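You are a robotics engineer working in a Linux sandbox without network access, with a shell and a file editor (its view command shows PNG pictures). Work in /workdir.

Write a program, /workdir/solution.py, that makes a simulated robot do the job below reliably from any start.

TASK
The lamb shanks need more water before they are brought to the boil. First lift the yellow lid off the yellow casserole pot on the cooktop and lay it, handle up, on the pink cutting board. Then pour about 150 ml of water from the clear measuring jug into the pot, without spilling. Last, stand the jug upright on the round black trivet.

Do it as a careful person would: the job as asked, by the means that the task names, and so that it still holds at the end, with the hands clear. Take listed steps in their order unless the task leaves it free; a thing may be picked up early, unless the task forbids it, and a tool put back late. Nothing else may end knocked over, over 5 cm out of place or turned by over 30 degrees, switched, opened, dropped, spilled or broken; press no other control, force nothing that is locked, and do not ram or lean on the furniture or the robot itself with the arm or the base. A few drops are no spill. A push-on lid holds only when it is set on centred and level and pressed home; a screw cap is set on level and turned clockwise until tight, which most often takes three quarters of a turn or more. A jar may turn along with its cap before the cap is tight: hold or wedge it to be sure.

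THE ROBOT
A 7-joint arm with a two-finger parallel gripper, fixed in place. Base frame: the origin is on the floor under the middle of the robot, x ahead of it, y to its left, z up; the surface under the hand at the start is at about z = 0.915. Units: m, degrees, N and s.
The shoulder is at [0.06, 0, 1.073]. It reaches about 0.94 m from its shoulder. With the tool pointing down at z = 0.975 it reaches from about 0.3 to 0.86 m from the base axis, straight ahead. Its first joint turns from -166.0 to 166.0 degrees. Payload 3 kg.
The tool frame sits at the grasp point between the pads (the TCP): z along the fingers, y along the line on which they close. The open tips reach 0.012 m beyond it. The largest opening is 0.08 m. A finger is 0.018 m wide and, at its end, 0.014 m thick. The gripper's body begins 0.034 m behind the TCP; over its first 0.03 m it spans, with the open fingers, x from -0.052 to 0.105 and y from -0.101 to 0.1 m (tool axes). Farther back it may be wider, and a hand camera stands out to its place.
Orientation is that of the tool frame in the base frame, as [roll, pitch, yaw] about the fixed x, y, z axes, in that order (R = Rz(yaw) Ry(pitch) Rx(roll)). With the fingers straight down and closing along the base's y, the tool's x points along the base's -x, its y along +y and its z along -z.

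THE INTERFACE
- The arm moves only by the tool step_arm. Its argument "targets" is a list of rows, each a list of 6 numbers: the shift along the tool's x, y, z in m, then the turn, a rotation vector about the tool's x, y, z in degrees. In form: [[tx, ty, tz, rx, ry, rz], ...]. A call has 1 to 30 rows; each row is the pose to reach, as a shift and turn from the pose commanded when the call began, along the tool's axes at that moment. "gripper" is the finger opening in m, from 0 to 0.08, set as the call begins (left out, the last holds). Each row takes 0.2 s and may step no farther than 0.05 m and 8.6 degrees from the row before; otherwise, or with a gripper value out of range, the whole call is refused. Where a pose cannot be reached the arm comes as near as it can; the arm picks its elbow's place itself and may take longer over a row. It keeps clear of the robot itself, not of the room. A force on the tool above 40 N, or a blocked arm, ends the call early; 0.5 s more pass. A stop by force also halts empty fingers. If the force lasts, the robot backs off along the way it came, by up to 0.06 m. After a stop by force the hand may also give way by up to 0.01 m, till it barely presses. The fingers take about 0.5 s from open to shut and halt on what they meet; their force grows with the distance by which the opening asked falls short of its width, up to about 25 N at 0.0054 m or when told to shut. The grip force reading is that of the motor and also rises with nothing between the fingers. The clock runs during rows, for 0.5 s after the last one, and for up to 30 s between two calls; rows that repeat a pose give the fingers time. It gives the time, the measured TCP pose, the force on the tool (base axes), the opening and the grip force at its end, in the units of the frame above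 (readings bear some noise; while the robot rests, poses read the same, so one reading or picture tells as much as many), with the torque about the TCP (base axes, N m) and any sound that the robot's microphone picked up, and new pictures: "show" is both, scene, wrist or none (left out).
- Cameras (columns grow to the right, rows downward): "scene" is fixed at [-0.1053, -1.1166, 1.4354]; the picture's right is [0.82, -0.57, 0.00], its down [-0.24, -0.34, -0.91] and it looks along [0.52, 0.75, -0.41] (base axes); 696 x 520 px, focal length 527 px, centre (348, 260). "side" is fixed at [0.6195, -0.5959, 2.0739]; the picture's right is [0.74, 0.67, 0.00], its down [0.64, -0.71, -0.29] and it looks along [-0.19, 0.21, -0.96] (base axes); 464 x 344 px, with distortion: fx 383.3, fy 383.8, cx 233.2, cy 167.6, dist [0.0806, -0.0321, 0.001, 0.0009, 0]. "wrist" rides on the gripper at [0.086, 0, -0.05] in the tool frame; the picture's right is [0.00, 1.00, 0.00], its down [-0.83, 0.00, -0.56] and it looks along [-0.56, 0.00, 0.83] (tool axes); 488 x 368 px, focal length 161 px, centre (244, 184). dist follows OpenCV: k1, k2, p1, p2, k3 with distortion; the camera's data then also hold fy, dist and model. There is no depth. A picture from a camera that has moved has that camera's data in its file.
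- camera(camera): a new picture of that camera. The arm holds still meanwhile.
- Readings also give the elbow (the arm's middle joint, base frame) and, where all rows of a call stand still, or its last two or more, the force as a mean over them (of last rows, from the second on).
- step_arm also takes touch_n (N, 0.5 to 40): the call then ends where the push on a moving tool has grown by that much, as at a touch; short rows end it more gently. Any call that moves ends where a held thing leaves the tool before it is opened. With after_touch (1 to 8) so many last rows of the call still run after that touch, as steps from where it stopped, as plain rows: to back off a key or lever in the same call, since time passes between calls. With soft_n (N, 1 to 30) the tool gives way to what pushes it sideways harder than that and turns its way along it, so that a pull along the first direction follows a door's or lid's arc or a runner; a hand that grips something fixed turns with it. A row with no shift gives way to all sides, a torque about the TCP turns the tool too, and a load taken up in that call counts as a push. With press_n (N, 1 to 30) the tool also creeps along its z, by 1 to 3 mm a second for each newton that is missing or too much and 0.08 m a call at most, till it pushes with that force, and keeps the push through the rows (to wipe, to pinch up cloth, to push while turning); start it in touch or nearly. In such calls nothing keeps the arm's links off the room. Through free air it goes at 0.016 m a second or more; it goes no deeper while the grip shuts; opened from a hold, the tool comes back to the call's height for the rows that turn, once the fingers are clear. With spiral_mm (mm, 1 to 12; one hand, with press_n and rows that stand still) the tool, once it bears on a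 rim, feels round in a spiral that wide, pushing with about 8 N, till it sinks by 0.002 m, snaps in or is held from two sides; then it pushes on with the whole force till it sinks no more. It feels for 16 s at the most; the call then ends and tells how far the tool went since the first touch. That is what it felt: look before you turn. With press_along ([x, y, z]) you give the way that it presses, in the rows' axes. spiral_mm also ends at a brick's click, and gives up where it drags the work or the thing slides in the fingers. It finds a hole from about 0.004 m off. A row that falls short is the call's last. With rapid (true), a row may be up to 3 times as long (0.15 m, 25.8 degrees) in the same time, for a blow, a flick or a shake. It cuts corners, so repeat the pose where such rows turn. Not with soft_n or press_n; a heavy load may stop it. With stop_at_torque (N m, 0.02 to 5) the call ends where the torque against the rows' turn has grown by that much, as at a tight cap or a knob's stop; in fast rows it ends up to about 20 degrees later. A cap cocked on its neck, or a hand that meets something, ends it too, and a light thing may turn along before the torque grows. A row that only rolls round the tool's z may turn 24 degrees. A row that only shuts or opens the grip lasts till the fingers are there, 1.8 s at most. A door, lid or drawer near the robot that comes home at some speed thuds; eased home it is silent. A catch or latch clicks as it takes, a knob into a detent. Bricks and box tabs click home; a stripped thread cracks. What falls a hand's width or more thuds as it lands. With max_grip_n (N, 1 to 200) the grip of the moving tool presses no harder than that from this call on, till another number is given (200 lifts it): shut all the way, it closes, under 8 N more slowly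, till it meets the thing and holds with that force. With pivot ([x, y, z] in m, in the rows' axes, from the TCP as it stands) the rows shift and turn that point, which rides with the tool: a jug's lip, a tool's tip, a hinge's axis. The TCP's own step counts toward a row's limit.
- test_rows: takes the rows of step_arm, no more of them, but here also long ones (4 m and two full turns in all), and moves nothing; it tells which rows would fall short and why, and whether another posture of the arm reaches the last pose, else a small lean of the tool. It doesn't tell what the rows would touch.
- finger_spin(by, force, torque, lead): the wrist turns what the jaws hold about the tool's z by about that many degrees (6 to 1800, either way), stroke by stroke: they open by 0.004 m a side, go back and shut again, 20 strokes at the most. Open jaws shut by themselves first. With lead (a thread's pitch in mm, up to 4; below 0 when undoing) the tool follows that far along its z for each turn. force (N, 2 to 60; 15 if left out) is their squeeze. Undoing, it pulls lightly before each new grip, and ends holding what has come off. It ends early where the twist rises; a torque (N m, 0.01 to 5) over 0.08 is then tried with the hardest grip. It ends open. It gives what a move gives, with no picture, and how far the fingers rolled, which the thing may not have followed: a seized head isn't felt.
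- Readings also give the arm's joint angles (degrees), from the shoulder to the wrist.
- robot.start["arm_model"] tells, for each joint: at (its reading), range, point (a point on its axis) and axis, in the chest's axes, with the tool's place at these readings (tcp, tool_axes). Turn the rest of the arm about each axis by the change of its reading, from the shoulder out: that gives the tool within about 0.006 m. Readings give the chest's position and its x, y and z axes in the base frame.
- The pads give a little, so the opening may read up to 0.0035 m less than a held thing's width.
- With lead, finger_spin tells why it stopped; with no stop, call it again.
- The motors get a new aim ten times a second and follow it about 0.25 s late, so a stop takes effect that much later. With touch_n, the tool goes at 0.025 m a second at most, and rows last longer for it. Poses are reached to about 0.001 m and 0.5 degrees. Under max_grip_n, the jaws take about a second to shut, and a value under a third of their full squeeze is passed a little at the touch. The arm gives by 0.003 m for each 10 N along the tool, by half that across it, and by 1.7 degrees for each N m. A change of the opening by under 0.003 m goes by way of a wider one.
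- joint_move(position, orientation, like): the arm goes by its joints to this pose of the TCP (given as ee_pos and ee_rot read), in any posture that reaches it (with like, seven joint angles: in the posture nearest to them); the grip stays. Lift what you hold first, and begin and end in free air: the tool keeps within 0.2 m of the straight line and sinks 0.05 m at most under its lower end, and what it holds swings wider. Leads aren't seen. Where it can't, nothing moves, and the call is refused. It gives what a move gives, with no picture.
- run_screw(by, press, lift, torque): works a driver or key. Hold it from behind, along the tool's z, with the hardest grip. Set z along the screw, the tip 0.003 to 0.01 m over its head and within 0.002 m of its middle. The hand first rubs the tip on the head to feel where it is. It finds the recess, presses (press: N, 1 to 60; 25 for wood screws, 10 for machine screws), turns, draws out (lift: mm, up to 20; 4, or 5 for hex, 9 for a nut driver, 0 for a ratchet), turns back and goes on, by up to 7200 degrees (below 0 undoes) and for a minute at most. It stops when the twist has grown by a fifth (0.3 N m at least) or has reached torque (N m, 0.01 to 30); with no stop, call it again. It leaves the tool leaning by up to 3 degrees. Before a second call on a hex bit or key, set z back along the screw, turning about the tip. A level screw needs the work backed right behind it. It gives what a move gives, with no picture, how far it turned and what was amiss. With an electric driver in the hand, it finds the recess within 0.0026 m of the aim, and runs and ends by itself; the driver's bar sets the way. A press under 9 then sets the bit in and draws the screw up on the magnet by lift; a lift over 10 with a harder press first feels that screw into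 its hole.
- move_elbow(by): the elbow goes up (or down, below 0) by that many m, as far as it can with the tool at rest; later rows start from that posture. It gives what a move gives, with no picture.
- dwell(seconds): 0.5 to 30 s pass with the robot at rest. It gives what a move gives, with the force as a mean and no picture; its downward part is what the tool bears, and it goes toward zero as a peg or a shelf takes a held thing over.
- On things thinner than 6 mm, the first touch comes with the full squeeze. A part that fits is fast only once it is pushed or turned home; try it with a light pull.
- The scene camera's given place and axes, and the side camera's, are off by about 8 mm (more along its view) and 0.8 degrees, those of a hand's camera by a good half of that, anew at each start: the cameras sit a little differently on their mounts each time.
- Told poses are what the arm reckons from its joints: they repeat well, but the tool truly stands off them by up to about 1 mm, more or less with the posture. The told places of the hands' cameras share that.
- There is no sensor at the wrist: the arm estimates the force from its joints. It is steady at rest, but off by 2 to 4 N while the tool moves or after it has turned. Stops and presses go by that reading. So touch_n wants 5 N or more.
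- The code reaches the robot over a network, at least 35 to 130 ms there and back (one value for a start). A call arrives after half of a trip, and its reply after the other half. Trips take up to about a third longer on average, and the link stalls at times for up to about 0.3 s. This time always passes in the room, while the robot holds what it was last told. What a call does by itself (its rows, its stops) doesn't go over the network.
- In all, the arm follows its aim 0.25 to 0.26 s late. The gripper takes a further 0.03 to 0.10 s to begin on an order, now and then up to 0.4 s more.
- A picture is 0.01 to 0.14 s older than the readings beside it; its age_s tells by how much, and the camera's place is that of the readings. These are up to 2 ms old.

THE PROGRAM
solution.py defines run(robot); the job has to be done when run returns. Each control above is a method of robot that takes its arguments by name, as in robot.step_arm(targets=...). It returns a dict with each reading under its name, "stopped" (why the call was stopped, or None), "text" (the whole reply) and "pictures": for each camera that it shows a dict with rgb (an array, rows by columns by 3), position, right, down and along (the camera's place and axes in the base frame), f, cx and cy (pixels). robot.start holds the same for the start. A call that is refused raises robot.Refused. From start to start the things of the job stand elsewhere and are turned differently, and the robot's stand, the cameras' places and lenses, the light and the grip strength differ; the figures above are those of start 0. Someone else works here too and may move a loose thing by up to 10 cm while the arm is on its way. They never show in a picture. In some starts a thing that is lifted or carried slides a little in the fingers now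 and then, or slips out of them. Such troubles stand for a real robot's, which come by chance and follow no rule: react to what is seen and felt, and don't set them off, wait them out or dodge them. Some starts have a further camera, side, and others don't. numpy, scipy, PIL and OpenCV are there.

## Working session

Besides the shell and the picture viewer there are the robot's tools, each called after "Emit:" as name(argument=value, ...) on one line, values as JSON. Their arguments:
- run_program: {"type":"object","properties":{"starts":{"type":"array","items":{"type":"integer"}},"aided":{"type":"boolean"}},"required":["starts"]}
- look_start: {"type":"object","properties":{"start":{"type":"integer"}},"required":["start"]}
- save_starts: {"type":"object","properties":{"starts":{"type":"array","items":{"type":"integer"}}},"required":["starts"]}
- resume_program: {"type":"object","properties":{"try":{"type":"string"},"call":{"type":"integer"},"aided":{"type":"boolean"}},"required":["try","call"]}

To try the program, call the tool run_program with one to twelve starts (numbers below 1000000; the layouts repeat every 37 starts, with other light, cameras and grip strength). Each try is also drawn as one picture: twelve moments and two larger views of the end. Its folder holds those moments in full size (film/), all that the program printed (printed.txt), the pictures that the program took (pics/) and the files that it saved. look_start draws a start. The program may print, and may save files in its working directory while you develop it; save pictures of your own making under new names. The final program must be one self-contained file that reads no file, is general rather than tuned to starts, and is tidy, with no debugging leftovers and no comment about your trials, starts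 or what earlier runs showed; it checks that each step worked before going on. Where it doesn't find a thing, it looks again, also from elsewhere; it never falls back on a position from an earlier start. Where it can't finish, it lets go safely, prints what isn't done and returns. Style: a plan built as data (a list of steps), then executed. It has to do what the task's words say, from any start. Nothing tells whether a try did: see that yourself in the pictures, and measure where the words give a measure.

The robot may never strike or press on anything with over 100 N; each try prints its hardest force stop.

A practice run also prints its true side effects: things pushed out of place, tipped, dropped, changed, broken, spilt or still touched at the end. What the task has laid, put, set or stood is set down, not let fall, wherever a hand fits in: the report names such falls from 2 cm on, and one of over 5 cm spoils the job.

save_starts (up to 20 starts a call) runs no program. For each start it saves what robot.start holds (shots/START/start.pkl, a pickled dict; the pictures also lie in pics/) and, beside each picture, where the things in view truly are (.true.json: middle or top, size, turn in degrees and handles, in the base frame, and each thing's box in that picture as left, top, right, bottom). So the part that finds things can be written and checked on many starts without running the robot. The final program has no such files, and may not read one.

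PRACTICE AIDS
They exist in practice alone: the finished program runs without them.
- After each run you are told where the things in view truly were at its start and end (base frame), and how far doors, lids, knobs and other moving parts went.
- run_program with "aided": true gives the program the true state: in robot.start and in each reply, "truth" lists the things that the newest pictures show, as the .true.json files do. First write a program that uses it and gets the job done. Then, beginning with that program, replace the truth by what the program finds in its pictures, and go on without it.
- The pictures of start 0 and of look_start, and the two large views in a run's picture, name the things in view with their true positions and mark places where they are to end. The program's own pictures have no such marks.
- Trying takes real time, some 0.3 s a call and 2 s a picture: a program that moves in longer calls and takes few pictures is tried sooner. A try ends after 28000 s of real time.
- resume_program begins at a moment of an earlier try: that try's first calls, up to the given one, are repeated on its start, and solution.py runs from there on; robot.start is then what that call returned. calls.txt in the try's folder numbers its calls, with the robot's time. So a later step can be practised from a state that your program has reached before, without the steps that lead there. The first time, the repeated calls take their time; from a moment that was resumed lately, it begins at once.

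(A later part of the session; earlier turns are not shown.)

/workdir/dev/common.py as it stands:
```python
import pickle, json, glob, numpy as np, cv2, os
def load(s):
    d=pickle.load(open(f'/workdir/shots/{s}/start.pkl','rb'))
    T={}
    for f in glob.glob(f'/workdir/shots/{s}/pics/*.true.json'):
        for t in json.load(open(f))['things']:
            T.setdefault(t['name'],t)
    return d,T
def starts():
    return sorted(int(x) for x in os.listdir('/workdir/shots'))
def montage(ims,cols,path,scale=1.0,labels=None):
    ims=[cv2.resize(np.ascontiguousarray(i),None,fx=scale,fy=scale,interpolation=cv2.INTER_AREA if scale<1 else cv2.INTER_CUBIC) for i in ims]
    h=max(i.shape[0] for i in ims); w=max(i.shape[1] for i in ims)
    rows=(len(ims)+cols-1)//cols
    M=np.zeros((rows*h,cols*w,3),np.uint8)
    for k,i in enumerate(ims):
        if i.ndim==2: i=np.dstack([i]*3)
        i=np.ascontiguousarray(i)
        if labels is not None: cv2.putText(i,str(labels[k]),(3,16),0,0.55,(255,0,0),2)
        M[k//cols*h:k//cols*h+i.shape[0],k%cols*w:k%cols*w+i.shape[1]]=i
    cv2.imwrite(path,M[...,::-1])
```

View /tmp/m.png

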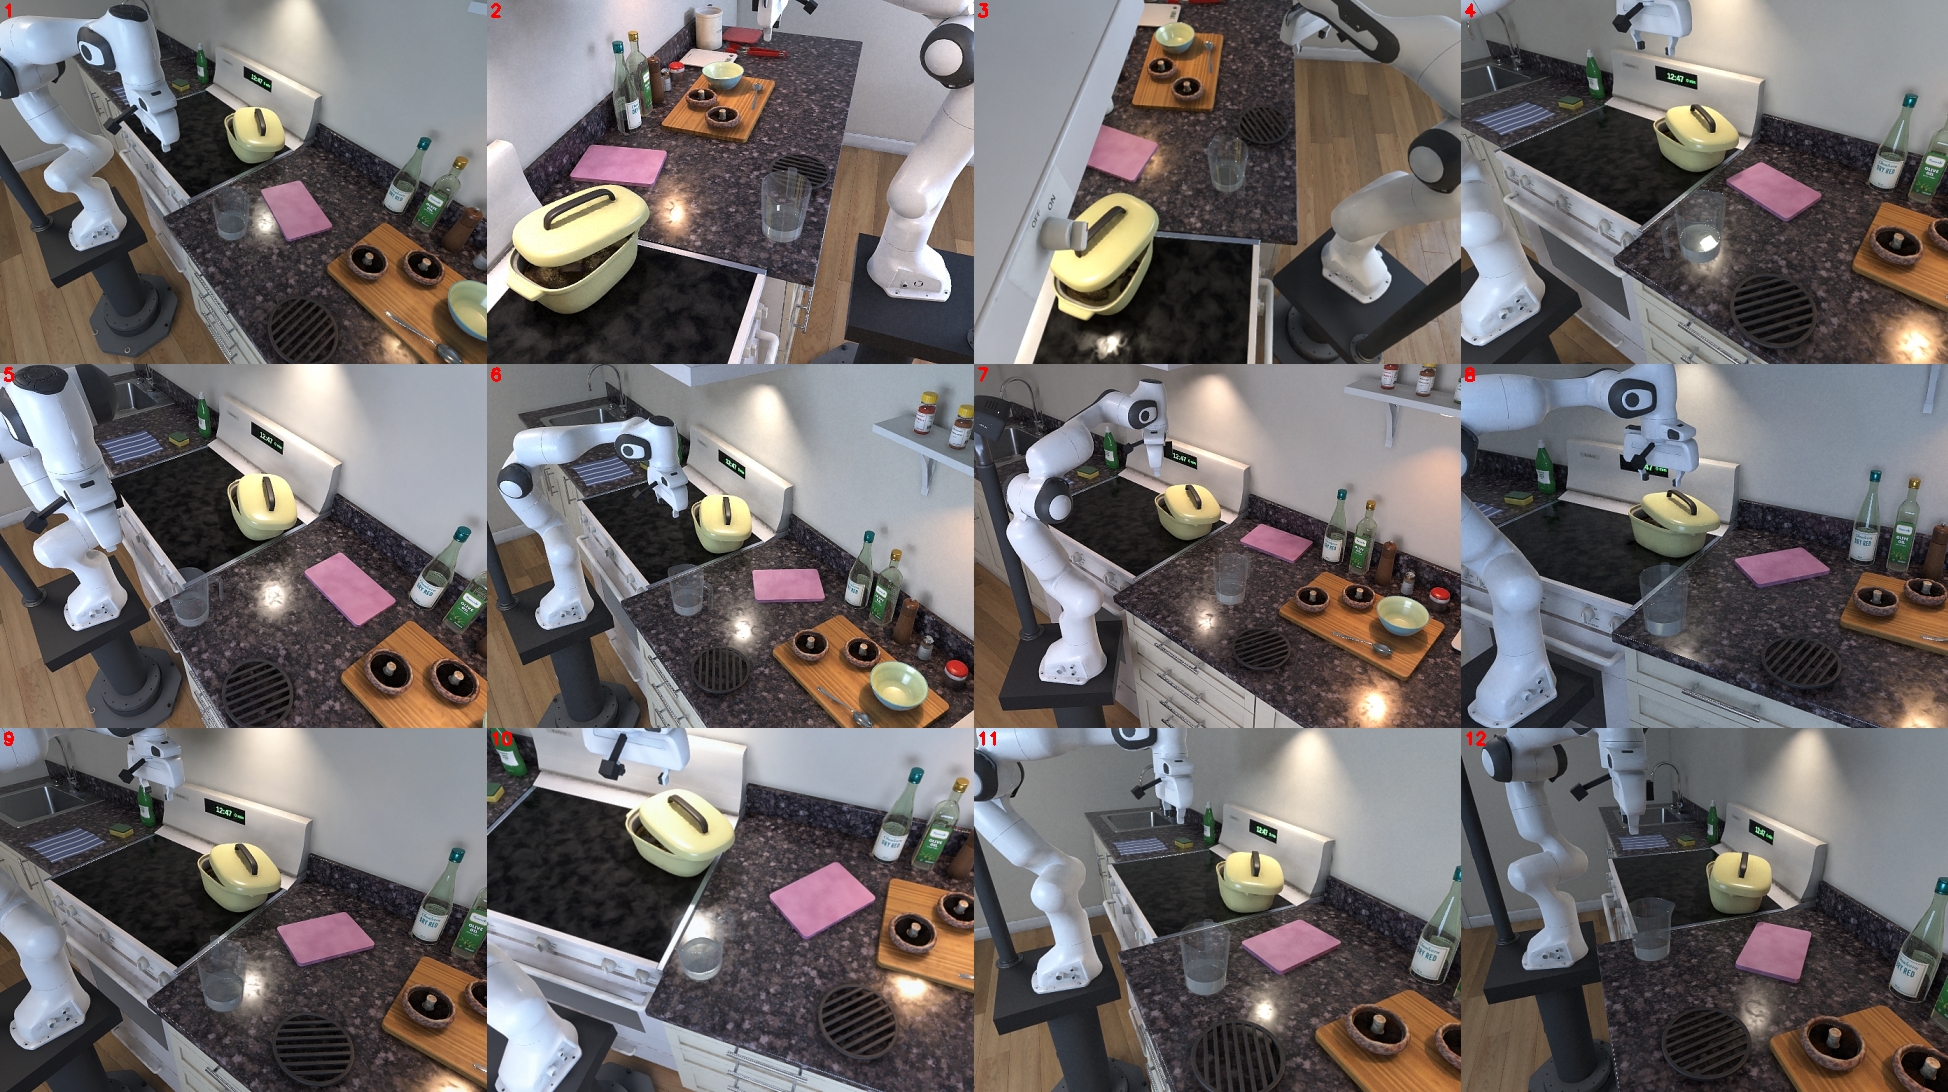

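```bash
cd /workdir/dev && cat >> common.py <<'E'
def proj(c,P):
    P=np.atleast_2d(P)-np.asarray(c['position'])
    x=P@np.asarray(c['right']); y=P@np.asarray(c['down']); z=P@np.asarray(c['along'])
    x=x/z;y=y/z
    if 'dist' in c:
        k1,k2,p1,p2,k3=c['dist']; r=x*x+y*y; g=1+k1*r+k2*r*r+k3*r**3
        x,y=x*g+2*p1*x*y+p2*(r+2*x*x), y*g+p1*(r+2*y*y)+2*p2*x*y
    return np.stack([c['cx']+c['f']*x,c['cy']+c.get('fy',c['f'])*y],-1)
def crop(c,P,half,size=400):
    u=proj(c,P)[0]; d=(np.asarray(P)-c['position'])@c['along']; h=half*c['f']/d
    k=size/(2*h)
    M=np.array([[k,0,size/2-k*u[0]],[0,k,size/2-k*u[1]]])
    return cv2.warpAffine(c['rgb'],M,(size,size),flags=cv2.INTER_CUBIC)
E
python3 -c "
from common import *
S=[0,2,4,5,9,11,12,14,19,21,24,26]
montage([crop(load(s)[0]['pictures']['scene'],load(s)[1]['measuring jug']['centre'],0.13,440) for s in S],4,'/tmp/m.png',1,S)
for s in range(16,29): print(s,load(s)[1]['measuring jug'])
"
```

```text
16 {'name': 'measuring jug', 'centre': [0.363, -0.33, 0.987], 'size': [0.173, 0.12, 0.145], 'yaw': -112.0, 'tilt': 0, 'foot_top_z': [0.915, 1.06], 'handles': [[0.333, -0.404, 0.995]], 'box': [256, 111, 340, 178]}
17 {'name': 'measuring jug', 'centre': [0.237, -0.321, 0.987], 'size': [0.173, 0.12, 0.145], 'yaw': -102.0, 'tilt': 0, 'foot_top_z': [0.915, 1.06], 'handles': [[0.22, -0.4, 0.995]], 'box': [0, 0, 91, 59]}
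18 {'name': 'measuring jug', 'centre': [0.398, -0.397, 0.987], 'size': [0.173, 0.12, 0.145], 'yaw': 44.0, 'tilt': 0, 'foot_top_z': [0.915, 1.06], 'handles': [[0.456, -0.341, 0.995]], 'box': [93, 124, 195, 198]}
19 {'name': 'measuring jug', 'centre': [0.251, -0.403, 0.987], 'size': [0.173, 0.12, 0.145], 'yaw': 173.0, 'tilt': 0, 'foot_top_z': [0.915, 1.06], 'handles': [[0.172, -0.393, 0.995]], 'box': [162, 0, 237, 119]}
20 {'name': 'measuring jug', 'centre': [0.423, 0.204, 0.987], 'size': [0.173, 0.12, 0.145], 'yaw': 142.0, 'tilt': 0, 'foot_top_z': [0.915, 1.06], 'handles': [[0.36, 0.254, 0.995]], 'box': [159, 163, 209, 222]}
21 {'name': 'measuring jug', 'centre': [0.479, -0.492, 0.987], 'size': [0.173, 0.12, 0.145], 'yaw': 68.0, 'tilt': 0, 'foot_top_z': [0.915, 1.06], 'handles': [[0.509, -0.417, 0.995]], 'box': [197, 163, 260, 220]}
22 {'name': 'measuring jug', 'centre': [0.402, -0.515, 0.987], 'size': [0.173, 0.12, 0.145], 'yaw': -175.0, 'tilt': 0, 'foot_top_z': [0.915, 1.06], 'handles': [[0.322, -0.521, 0.995]], 'box': [211, 168, 257, 239]}
23 {'name': 'measuring jug', 'centre': [0.39, -0.417, 0.987], 'size': [0.173, 0.12, 0.145], 'yaw': -133.0, 'tilt': 0, 'foot_top_z': [0.915, 1.06], 'handles': [[0.335, -0.476, 0.995]], 'box': [60, 94, 170, 171]}
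24 {'name': 'measuring jug', 'centre': [0.372, -0.421, 0.987], 'size': [0.173, 0.12, 0.145], 'yaw': 46.0, 'tilt': 0, 'foot_top_z': [0.915, 1.06], 'handles': [[0.428, -0.363, 0.995]], 'box': [100, 106, 187, 166]}
25 {'name': 'measuring jug', 'centre': [0.279, -0.394, 0.987], 'size': [0.173, 0.12, 0.145], 'yaw': -12.0, 'tilt': 0, 'foot_top_z': [0.915, 1.06], 'handles': [[0.358, -0.411, 0.995]], 'box': [115, 0, 218, 115]}
26 {'name': 'measuring jug', 'centre': [0.284, -0.379, 0.987], 'size': [0.173, 0.12, 0.145], 'yaw': -156.0, 'tilt': 0, 'foot_top_z': [0.915, 1.06], 'handles': [[0.21, -0.412, 0.995]], 'box': [283, 171, 342, 241]}
27 {'name': 'measuring jug', 'centre': [0.381, 0.245, 0.987], 'size': [0.173, 0.12, 0.145], 'yaw': -50.0, 'tilt': 0, 'foot_top_z': [0.915, 1.06], 'handles': [[0.432, 0.184, 0.995]], 'box': [129, 149, 203, 222]}
28 {'name': 'measuring jug', 'centre': [0.308, 0.296, 0.987], 'size': [0.173, 0.12, 0.145], 'yaw': -74.0, 'tilt': 0, 'foot_top_z': [0.915, 1.06], 'handles': [[0.33, 0.219, 0.995]], 'box': [155, 27, 241, 111]}
```

View /tmp/m.png

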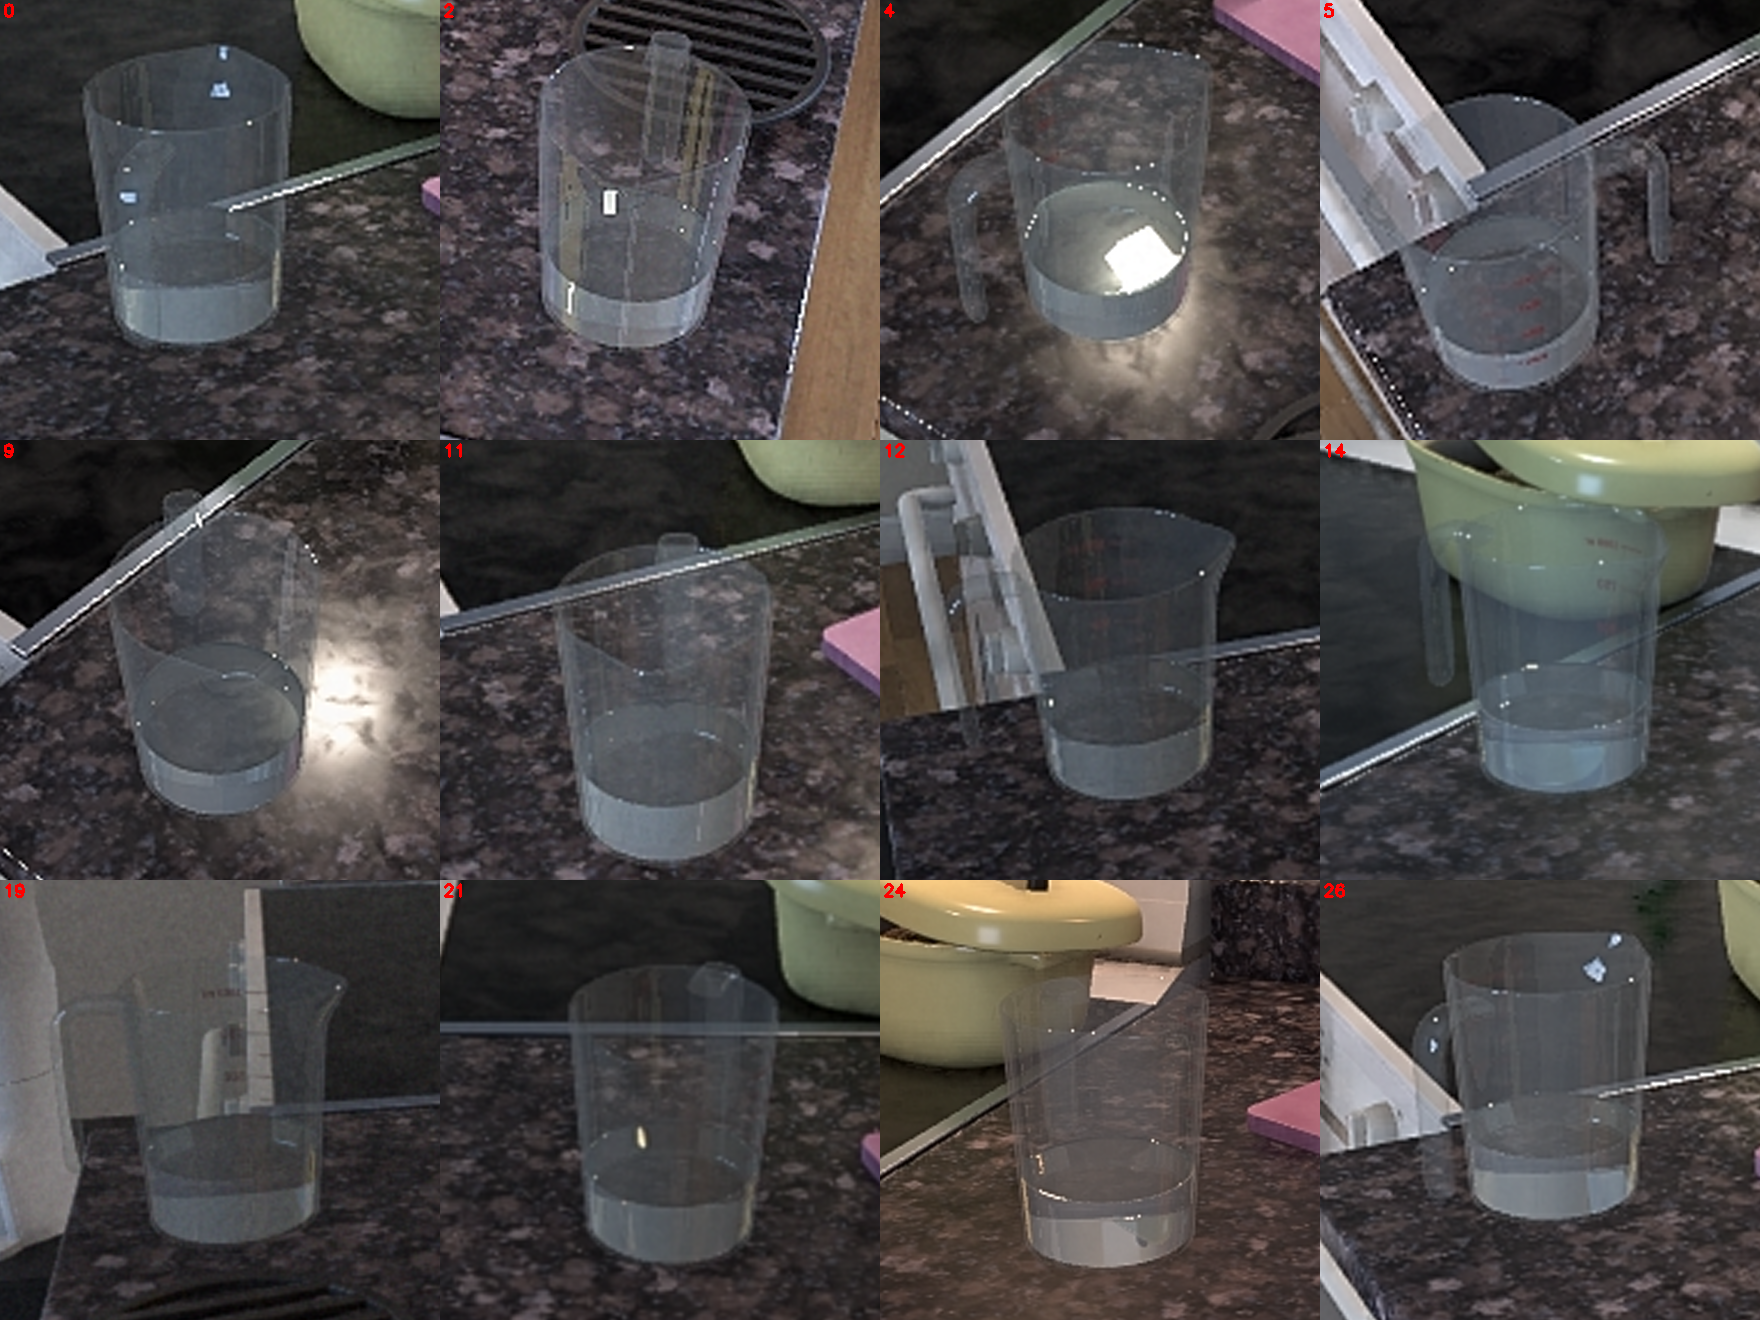

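```bash
cd /workdir && cat > dev/lib0.py <<'E'
import numpy as np, pickle, cv2, time
from scipy.spatial.transform import Rotation as Rot
def eul(e): return Rot.from_euler('xyz',e,degrees=True).as_matrix()
def rv(v): return Rot.from_rotvec(v,degrees=True).as_matrix()
def Rz(a): return rv([0,0,a])
def Ry(a): return rv([0,a,0])
def dirv(a): return np.array([np.cos(np.radians(a)),np.sin(np.radians(a)),0.])
UP=np.array([0,0,1.])
def tool(xaz,lean=0):
    """tool x toward azimuth xaz; hand leans toward x by lean"""
    return Rz(xaz)@Ry(lean)@np.diag([1.,-1,-1])
class Arm:
    def __init__(s,robot):
        s.r=robot; s.log=[]; s.take(robot.start,'start'); s.sync()
    def take(s,o,tag=''):
        s.o=o; s.mp=np.array(o['ee_pos']); s.mR=eul(o['ee_rot']); s.log.append((tag,dict(o)))
        print(len(s.log)-1,tag,'t',o['clock'],o['ee_pos'],o['ee_rot'],'F',o['wrist_force'],'M',o['moment'],'w',o['width'],o['finger_force'],'q',o['joint angles'],o['stopped'] or '', {k:v for k,v in o.items() if 'sound' in k} or '')
        return o
    def sync(s): s.p=s.mp.copy(); s.R=s.mR.copy()
    def rows(s,poses): return [list(map(float,np.r_[s.R.T@(p-s.p),Rot.from_matrix(s.R.T@R).as_rotvec(degrees=True)])) for p,R in poses]
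    def follow(s,poses,tag='',**k):
        show=k.pop('show',None)
        while poses:
            c,poses=poses[:20],poses[20:]
            kk=dict(k)
            if show and not poses: kk['show']=show
            o=s.take(s.r.step_arm(targets=s.rows(c),**kk),tag)
            s.p,s.R=c[-1]
            if o['stopped']: s.sync(); break
        return o
    def move(s,p,R=None,ds=0.04,da=7,tag='',hold=0,**k):
        R=s.R if R is None else R; p=np.array(p,float)
        w=Rot.from_matrix(s.R.T@R).as_rotvec(degrees=True)
        n=max(1,int(np.ceil(max(np.linalg.norm(p-s.p)/ds,np.linalg.norm(w)/da))))
        return s.follow([(s.p+(p-s.p)*i/n,s.R@rv(w*i/n)) for i in range(1,n+1)]+[(p,R)]*hold,tag,**k)
    def jmove(s,p,R,tag='',**k):
        o=s.take(s.r.joint_move(position=list(map(float,p)),orientation=list(map(float,Rot.from_matrix(R).as_euler('xyz',degrees=True))),**k),tag)
        s.p,s.R=np.array(p,float),R
        if o['stopped']: s.sync()
        return o
    def cam(s,c='wrist',tag=''):
        o=s.r.camera(camera=c); s.log.append((tag,dict(o))); return o
    def save(s): pickle.dump(s.log,open('log.pkl','wb'))
def truth(o,name):
    for t in o.get('truth',[]):
        if t['name']==name: return t
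E
cat dev/lib0.py > solution.py && cat >> solution.py <<'E'
def run(robot):
    a=Arm(robot)
    try:
        print(str(robot.start['truth'])[:300])
        j=truth(robot.start,'measuring jug'); print(j)
        yaw=j['yaw']; h=np.array(j['handles'][0]); c=np.array(j['centre']); d=dirv(yaw)
        a.move([c[0],c[1],1.25],tool(yaw),show='wrist')
        a.move([h[0],h[1],1.18],tool(yaw),show='wrist')
        a.move([h[0],h[1],1.12],tool(yaw),show='wrist')
        a.move([h[0],h[1],1.08],tool(yaw),show='wrist')
        o=a.cam(); print(o.keys(), o['text'])
        g=h-0.005*d; g[2]=1.035
        a.move(g,tool(yaw),ds=0.01,gripper=0.05,show='both')
        o=a.move(g,gripper=0,hold=3,show='both'); print(o['text']); print(truth(o,'measuring jug'))
        for k in range(3):
            o=a.move(a.p+0.015*UP,ds=0.005,hold=3,show='both'); print(truth(o,'measuring jug'))
        o=a.take(robot.dwell(seconds=5)); print(o['text'])
        o=a.move(a.p,hold=3,show='both'); print(truth(o,'measuring jug'))
        o=robot.test_rows(targets=[[0,0,-0.1,0,0,0],[-0.9,0,-0.1,0,0,0]]); print(o)
        o=a.move(g,ds=0.005,hold=1,show='both'); print(truth(o,'measuring jug'))
        a.move(g,gripper=0.05,hold=2)
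        a.move(g+0.1*UP)
    finally: a.save()
E
```

```text
(no output)
```

Emit:
run_program(starts=[0], aided=true)

```text
start 0: the program ran to its end; ended at 26 s after 16 calls; force stops 0; side effects: none; picture: runs/003_start0/film.png
truly, at the start (base frame, m): casserole lid middle [0.678, -0.159, 1.06], turned -119.0 degrees; pink cutting board middle [0.642, -0.396, 0.922], turned 0.0 degrees; measuring jug middle [0.311, -0.357, 0.987], turned -138.0 degrees; casserole pot middle [0.671, -0.116, 0.97], turned -105.0 degrees; trivet top [0.296, -0.785, 0.933], turned 113.0 degrees; onion wedge middle [0.599, -0.116, 0.969], turned 44.0 degrees; onion wedge middle [0.612, -0.065, 0.97], turned 72.0 degrees; lamb shank middle [0.626, -0.142, 0.952], turned -101.0 degrees; lamb shank middle [0.689, -0.039, 0.956], turned 162.0 degrees
truly, at the end (base frame, m): casserole lid middle [0.678, -0.159, 1.06], turned -119.0 degrees; pink cutting board middle [0.642, -0.396, 0.922], turned 0.0 degrees; measuring jug middle [0.311, -0.357, 0.987], turned -138.0 degrees; casserole pot middle [0.671, -0.116, 0.97], turned -105.0 degrees; trivet top [0.296, -0.785, 0.933], turned 113.0 degrees; front right burner knob middle [0.274, -0.18, 0.848], turned to 0.0 degrees (shut 0.0, open 190.0); trivet middle [0.296, -0.785, 0.924], turned 113.0 degrees; back right burner knob middle [0.274, -0.08, 0.848], turned to 0.0 degrees (shut 0.0, open 190.0); top kitchen unit drawer middle [0.488, -0.556, 0.79], slid to 0.0 (shut 0.0, open 0.635)
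truly, parts that move: front right burner knob turns from 0 (shut) to 190 (open) degrees: 0 at the start, 0 to 0 on the way, 0 at the end; back right burner knob turns from 0 (shut) to 190 (open) degrees: 0 at the start, 0 to 0 on the way, 0 at the end; top kitchen unit drawer slides from 0 (shut) to 635 (open) mm: 0 at the start, 0 to 0 on the way, 0 at the end
77 m and 0.0 degrees; no clear posture reaches the last pose from here)', 'would fall short': 'row 2 (row 2: the arm is stretched; short by 0.177 m and 0.0 degrees; no clear posture reaches the last pose from here)', 'truth': [{'name': 'casserole lid', 'centre': [0.678, -0.159, 1.06], 'size': [0.284, 0.208, 0.074], 'yaw': -119.0, 'tilt': 8, 'foot_top_z': [1.001, 1.119], 'handles': [[0.68, -0.163, 1.091]]}, {'name': 'pink cutting board', 'centre': [0.642, -0.396, 0.922], 'size': [0.25, 0.17, 0.014], 'yaw': 0.0, 'tilt': 0, 'foot_top_z': [0.915, 0.929]}, {'name': 'measuring jug', 'centre': [0.293, -0.372, 1.006], 'size': [0.173, 0.12, 0.145], 'yaw': -138.0, 'tilt': 22, 'foot_top_z': [0.906, 1.106], 'handles': [[0.24, -0.42, 1.043]]}, {'name': 'casserole pot', 'centre': [0.671, -0.116, 0.97], 'size': [0.313, 0.202, 0.11], 'yaw': -105.0, 'tilt': 0, 'foot_top_z': [0.915, 1.025], 'handles': [[0.709, 0.026, 1.012], [0.633, -0.258, 1.012]]}, {'name': 'trivet', 'top': [0.296, -0.785, 0.933], 'size': [0.122, 0.122], 'yaw': 113.0}, {'name': 'front right burner knob', 'centre': [0.274, -0.18, 0.848], 'handles': [[0.272, -0.18, 0.848]], 'moves': 'turns', 'axis': [1.0, 0.0, 0.0], 'pivot': [0.287, -0.18, 0.848], 'now': 0.0, 'shut_open': [0.0, 190.0]}, {'name': 'top kitchen unit drawer', 'centre': [0.488, -0.556, 0.79], 'handles': [[0.17, -0.556, 0.81]], 'moves': 'slides', 'axis': [-1.0, 0.0, 0.0], 'now': 0.0, 'shut_open': [0.0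, 0.635]}, {'name': 'back right burner knob', 'centre': [0.274, -0.08, 0.848], 'handles': [[0.272, -0.08, 0.848]], 'moves': 'turns', 'axis': [1.0, 0.0, 0.0], 'pivot': [0.287, -0.08, 0.848], 'now': 0.0, 'shut_open': [0.0, 190.0]}, {'name': 'trivet', 'centre': [0.296, -0.785, 0.924], 'size': [0.18, 0.18, 0.018], 'yaw': 113.0, 'tilt': 0, 'foot_top_z': [0.915, 0.933]}], 'pictures': {}}
13  t 23.2 [0.2546, -0.4069, 1.0361] [179.9, 0.2, -138.0] F [0.4, -0.3, 1.7] M [-0.24, -0.04, -0.01] w 0.0218 25.1 q [-22.2, -18.7, -40.8, 139.3, -14.4, 56.0, -95.3]  
{'name': 'measuring jug', 'centre': [0.311, -0.356, 0.988], 'size': [0.173, 0.12, 0.145], 'yaw': -138.0, 'tilt': 0, 'foot_top_z': [0.915, 1.061], 'handles': [[0.251, -0.41, 0.996]]}
14  t 25.0 [0.2547, -0.4067, 1.0365] [179.9, 0.1, -138.0] F [1.8, 0.5, 0.5] M [-0.26, 0.09, -0.05] w 0.0498 0.1 q [-22.2, -18.7, -40.7, 139.3, -14.6, 56.1, -95.1]  
15  t 26.2 [0.2546, -0.4063, 1.1351] [-180.0, 0.1, -138.0] F [3.0, 1.0, -0.2] M [-0.22, 0.3, -0.02] w 0.0498 0.1 q [-22.7, -24.5, -36.5, 129.1, -15.0, 71.6, -93.8]
```

```bash
cd /workdir && ls runs/003_start0 runs/003_start0/* | head -70 | tr '\n' ' '; cut -c1-330 runs/003_start0/printed.txt
```

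```text
runs/003_start0/calls.txt runs/003_start0/film.png runs/003_start0/log.pkl runs/003_start0/printed.txt runs/003_start0/solution.py  runs/003_start0: calls.txt film film.png log.pkl pics printed.txt solution.py  runs/003_start0/film: 00_0s.png 01_5s.png 02_7s.png 03_8s.png 04_10s.png 05_12s.png 06_12s.png 07_14s.png 08_19s.png 09_21s.png 10_23s.png 11_26s.png  runs/003_start0/pics: 000_scene.json 000_scene.png 000_side.json 000_side.png 000_wrist.json 000_wrist.png 001_wrist.json 001_wrist.png 002_wrist.json 002_wrist.png 003_wrist.json 003_wrist.png 004_wrist.json 004_wrist.png 006_wrist.json 006_wrist.png 007_scene.json 007_scene.png 007_wrist.json 007_wrist.png 008_scene.json 008_scene.png 008_wrist.json 008_wrist.png 009_scene.json 009_scene.png 009_wrist.json 009_wrist.png 010_scene.json 010_scene.png 010_wrist.json 010_wrist.png 011_scene.json 011_scene.png 011_wrist.json 011_wrist.png 014_scene.json 014_scene.png 014_wrist.json 014_wrist.png 0 start t 0.0 [0.4552, -0.1686, 1.3051] [180.0, 0.0, 180.0] F [0.0, 0.0, 0.0] M [0.0, 0.0, 0.0] w 0.08 0.0 q [-19.5, -20.6, -2.7, 105.8, -1.0, 94.8, -22.2]  
[{'name': 'casserole lid', 'centre': [0.678, -0.159, 1.06], 'size': [0.284, 0.208, 0.074], 'yaw': -119.0, 'tilt': 8, 'foot_top_z': [1.001, 1.119], 'handles': [[0.68, -0.163, 1.091]]}, {'name': 'pink cutting board', 'centre': [0.642, -0.396, 0.922], 'size': [0.25, 0.17, 0.014], 'yaw': 0.0, 'tilt': 0,
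{'name': 'measuring jug', 'centre': [0.311, -0.357, 0.987], 'size': [0.173, 0.12, 0.145], 'yaw': -138.0, 'tilt': 0, 'foot_top_z': [0.915, 1.06], 'handles': [[0.251, -0.41, 0.995]]}
1  t 1.9 [0.3111, -0.3572, 1.25] [179.8, 0.0, -137.5] F [0.8, 0.3, -1.2] M [-0.14, 0.02, -0.02] w 0.08 0.1 q [-19.8, -24.9, -27.4, 114.5, -11.2, 88.2, -87.0]  
2  t 3.1 [0.2514, -0.41, 1.18] [179.8, -0.1, -137.8] F [1.0, 1.1, 0.0] M [-0.21, 0.09, 0.1] w 0.08 0.0 q [-22.8, -24.7, -35.4, 122.8, -14.4, 78.3, -94.7]  
3  t 4.1 [0.2514, -0.4102, 1.1194] [179.7, -0.2, -137.9] F [1.5, 0.9, -0.3] M [-0.23, 0.27, 0.1] w 0.08 0.0 q [-23.0, -23.5, -37.3, 130.6, -15.2, 69.4, -94.6]  
4  t 5.1 [0.2507, -0.4096, 1.0799] [179.8, -0.2, -137.9] F [2.2, 0.0, -1.4] M [-0.11, 0.25, 0.12] w 0.08 0.0 q [-22.9, -21.8, -38.9, 135.0, -15.4, 63.2, -94.8]  
dict_keys(['stopped', 'text', 'taken', 'truth', 'pictures']) taken
6  t 6.7 [0.2549, -0.4064, 1.0347] [179.8, -0.2, -137.9] F [2.9, 0.6, -0.5] M [-0.32, 0.26, 0.04] w 0.05 0.0 q [-22.2, -18.5, -40.6, 139.5, -14.7, 55.9, -95.0]  
7  t 8.3 [0.2548, -0.4063, 1.0348] [179.8, -0.2, -137.9] F [1.9, 0.5, -0.4] M [-0.3, 0.2, 0.0] w 0.0218 24.4 q [-22.2, -18.6, -40.6, 139.5, -14.8, 55.8, -95.0]  
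clock: 8.3
ee_pos: [0.2548, -0.4063, 1.0348]
ee_rot: [179.8, -0.2, -137.9]
wrist_force: [1.9, 0.5, -0.4]
mean force: [2.11, 0.53, -0.27]
moment: [-0.3, 0.2, 0.0]
width: 0.0218
finger_force: 24.4
joint angles: [-22.2, -18.6, -40.6, 139.5, -14.8, 55.8, -95.0]
elbow: [0.001, -0.0342, 1.3921]
joints allow a turn about the tool's z of: [220.0, -140.0]
chest position: [-0.0, 0.0001, 1.0731]
chest axes: [[1.0, 0.0, 0.0], [0.0, 1.0, 0.0], [0.0, 0.0, 1.0]]
{'name': 'measuring jug', 'centre': [0.311, -0.357, 0.987], 'size': [0.173, 0.12, 0.145], 'yaw': -139.0, 'tilt': 0, 'foot_top_z': [0.915, 1.06], 'handles': [[0.251, -0.41, 0.995]]}
8  t 10.1 [0.2546, -0.4069, 1.0497] [-179.9, -0.2, -137.8] F [1.2, 0.1, -4.4] M [-0.29, 0.31, -0.02] w 0.0218 25.1 q [-22.5, -19.9, -39.9, 138.3, -15.1, 58.0, -94.8]  
{'name': 'measuring jug', 'centre': [0.306, -0.36, 0.994], 'size': [0.173, 0.12, 0.145], 'yaw': -138.0, 'tilt': 6, 'foot_top_z': [0.912, 1.076], 'handles': [[0.247, -0.413, 1.01]]}
9  t 11.8 [0.2545, -0.4068, 1.0655] [-180.0, 0.0, -137.9] F [1.3, 1.5, -3.2] M [-0.55, 0.34, -0.13] w 0.0218 25.0 q [-22.6, -21.1, -39.3, 136.7, -15.2, 60.7, -94.6]  
{'name': 'measuring jug', 'centre': [0.301, -0.366, 1.0], 'size': [0.173, 0.12, 0.145], 'yaw': -138.0, 'tilt': 14, 'foot_top_z': [0.909, 1.092], 'handles': [[0.244, -0.417, 1.027]]}
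10  t 13.6 [0.254, -0.407, 1.0799] [180.0, -0.2, -137.8] F [1.1, 0.3, -4.6] M [-0.42, 0.19, 0.01] w 0.0218 25.2 q [-22.8, -22.0, -38.6, 135.3, -15.4, 63.0, -94.3]  
{'name': 'measuring jug', 'centre': [0.297, -0.369, 1.01], 'size': [0.173, 0.12, 0.145], 'yaw': -138.0, 'tilt': 18, 'foot_top_z': [0.914, 1.106], 'handles': [[0.242, -0.418, 1.042]]}
11  t 19.2 [0.254, -0.4069, 1.0802] [179.9, 0.0, -137.8] F [1.4, -0.2, -3.9] M [-0.08, 0.19, 0.1] w 0.0218 24.8 q [-22.7, -22.0, -38.7, 135.3, -15.2, 63.2, -94.5]  
clock: 19.2
ee_pos: [0.254, -0.4069, 1.0802]
ee_rot: [179.9, 0.0, -137.8]
wrist_force: [1.4, -0.2, -3.9]
mean force: [1.33, -0.02, -4.27]
moment: [-0.08, 0.19, 0.1]
width: 0.0218
finger_force: 24.8
joint angles: [-22.7, -22.0, -38.7, 135.3, -15.2, 63.2, -94.5]
elbow: [-0.0141, -0.0249, 1.3901]
chest position: [-0.0, 0.0001, 1.0731]
chest axes: [[1.0, 0.0, 0.0], [0.0, 1.0, 0.0], [0.0, 0.0, 1.0]]
12  t 20.6 [0.254, -0.4069, 1.0802] [179.9, 0.0, -137.8] F [1.5, 0.1, -3.8] M [-0.1, 0.21, 0.1] w 0.0218 24.8 q [-22.7, -22.0, -38.7, 135.2, -15.2, 63.2, -94.5]  
{'name': 'measuring jug', 'centre': [0.293, -0.372, 1.006], 'size': [0.173, 0.12, 0.145], 'yaw': -138.0, 'tilt': 22, 'foot_top_z': [0.906, 1.106], 'handles': [[0.24, -0.42, 1.043]]}
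{'stopped': None, 'text': 'would fall short: row 2 (row 2: the arm is stretched; short by 0.177 m and 0.0 degrees; no clear posture reaches the last pose from here)', 'would fall short': 'row 2 (row 2: the arm is stretched; short by 0.177 m and 0.0 degrees; no clear posture reaches the last pose from here)', 'truth': [{'name': '
13  t 23.2 [0.2546, -0.4069, 1.0361] [179.9, 0.2, -138.0] F [0.4, -0.3, 1.7] M [-0.24, -0.04, -0.01] w 0.0218 25.1 q [-22.2, -18.7, -40.8, 139.3, -14.4, 56.0, -95.3]  
{'name': 'measuring jug', 'centre': [0.311, -0.356, 0.988], 'size': [0.173, 0.12, 0.145], 'yaw': -138.0, 'tilt': 0, 'foot_top_z': [0.915, 1.061], 'handles': [[0.251, -0.41, 0.996]]}
14  t 25.0 [0.2547, -0.4067, 1.0365] [179.9, 0.1, -138.0] F [1.8, 0.5, 0.5] M [-0.26, 0.09, -0.05] w 0.0498 0.1 q [-22.2, -18.7, -40.7, 139.3, -14.6, 56.1, -95.1]  
15  t 26.2 [0.2546, -0.4063, 1.1351] [-180.0, 0.1, -138.0] F [3.0, 1.0, -0.2] M [-0.22, 0.3, -0.02] w 0.0498 0.1 q [-22.7, -24.5, -36.5, 129.1, -15.0, 71.6, -93.8]  
```

```bash
cd /workdir/dev && python3 -c "
from common import *
L=pickle.load(open('../runs/003_start0/log.pkl','rb'))
S=[1,2,3,4,7,12]
montage([L[s][1]['pictures']['wrist']['rgb'] for s in S],3,'/tmp/m.png',1.35,S)
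"
```

```text
(no output)
```

View /tmp/m.png

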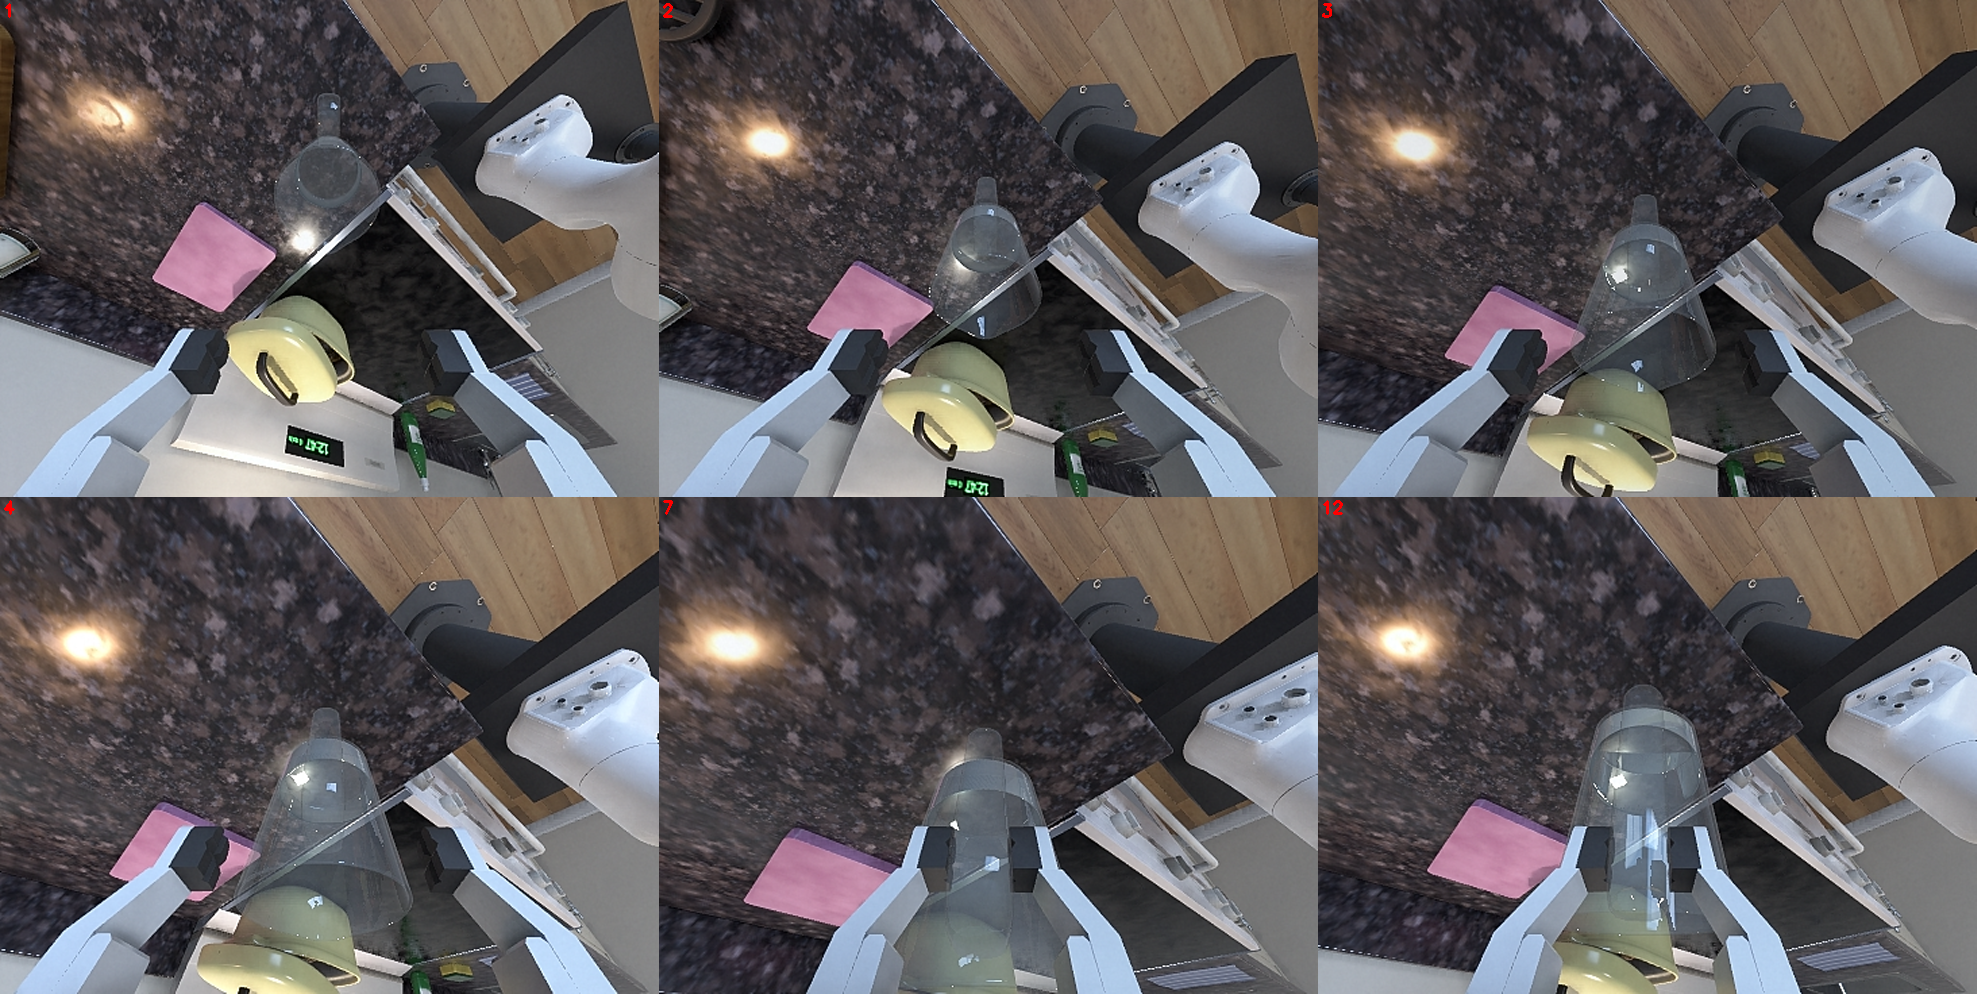

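```bash
cd /workdir
cat dev/lib0.py > solution.py && cat >> solution.py <<'E'
def run(robot):
    a=Arm(robot)
    try:
        l=truth(robot.start,'casserole lid'); b=truth(robot.start,'pink cutting board')
        j=truth(robot.start,'measuring jug')
        h=np.array(l['handles'][0]); yaw=l['yaw']
        a.move([h[0]-0.10,h[1],1.2],tool(180,20),show='wrist')
        a.move([h[0]-0.08,h[1]+0.04,1.15],tool(yaw-90,20),show='wrist')
        a.move([h[0],h[1],1.2],tool(yaw),show='wrist')
        a.move([h[0],h[1],1.14],tool(yaw),show='wrist')
        a.move(h,tool(yaw),ds=0.01,gripper=0.06,show='both')
        o=a.move(h,gripper=0,hold=3,show='both'); print(truth(o,'casserole lid'))
        for k in range(2):
            o=a.move(a.p+0.03*UP,ds=0.005,hold=3,show='both'); print(truth(o,'casserole lid'))
        c=np.array(b['centre'])
        o=a.move([c[0],c[1]-0.02,1.15],tool(-135),ds=0.02,da=4,show='both'); print(truth(o,'casserole lid'))
        o=a.move([c[0],c[1]-0.02,1.03],ds=0.02,da=4,show='both'); print(truth(o,'casserole lid'))
        o=a.move([c[0],c[1]-0.02,0.98],ds=0.004,touch_n=12,show='both'); print(truth(o,'casserole lid')); print(o['text'])
        o=a.move(a.p,gripper=0.06,hold=2,show='both'); print(truth(o,'casserole lid'))
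        o=a.move(a.p+0.2*UP,show='both'); print(truth(o,'casserole lid'))
        a.move([0.6,-0.12,1.25],tool(180),show='wrist')
        a.move([0.68,-0.12,1.2],tool(180),show='wrist')
        yaw=j['yaw']; c=np.array(j['centre'])-0.014*dirv(yaw); c[2]=0
        a.move(c+1.22*UP,tool(180),show='wrist')
        for az,r,z,lean in [(180,0.0,1.14,0),(135,0.0,1.14,0),(90,0.0,1.14,0),(180,0.0,1.14,0),(225,0.0,1.14,0),(270,0.0,1.14,0),(270,0.1,1.1,0),(270,0.12,1.02,10),(270,0.12,0.98,20),(270,0.12,1.12,0)]:
            a.move(c+r*dirv(az)+z*UP,tool(az,lean),show='wrist',gripper=0.08)
        az=yaw-32
        g=c+0.057*dirv(az)+1.04*UP
        a.move(g+0.06*UP,tool(az+90),gripper=0.03,show='wrist')
        a.move(g,ds=0.01,show='both')
        o=a.move(g,gripper=0,hold=3,show='both');print(truth(o,'measuring jug'))
        for k in range(2):
            o=a.move(a.p+0.015*UP,ds=0.005,hold=3,show='both'); print(truth(o,'measuring jug'))
        o=a.take(robot.dwell(seconds=10))
        o=a.move(a.p,hold=3,show='both'); print(truth(o,'measuring jug'))
    finally: a.save()
E
```

```text
(no output)
```

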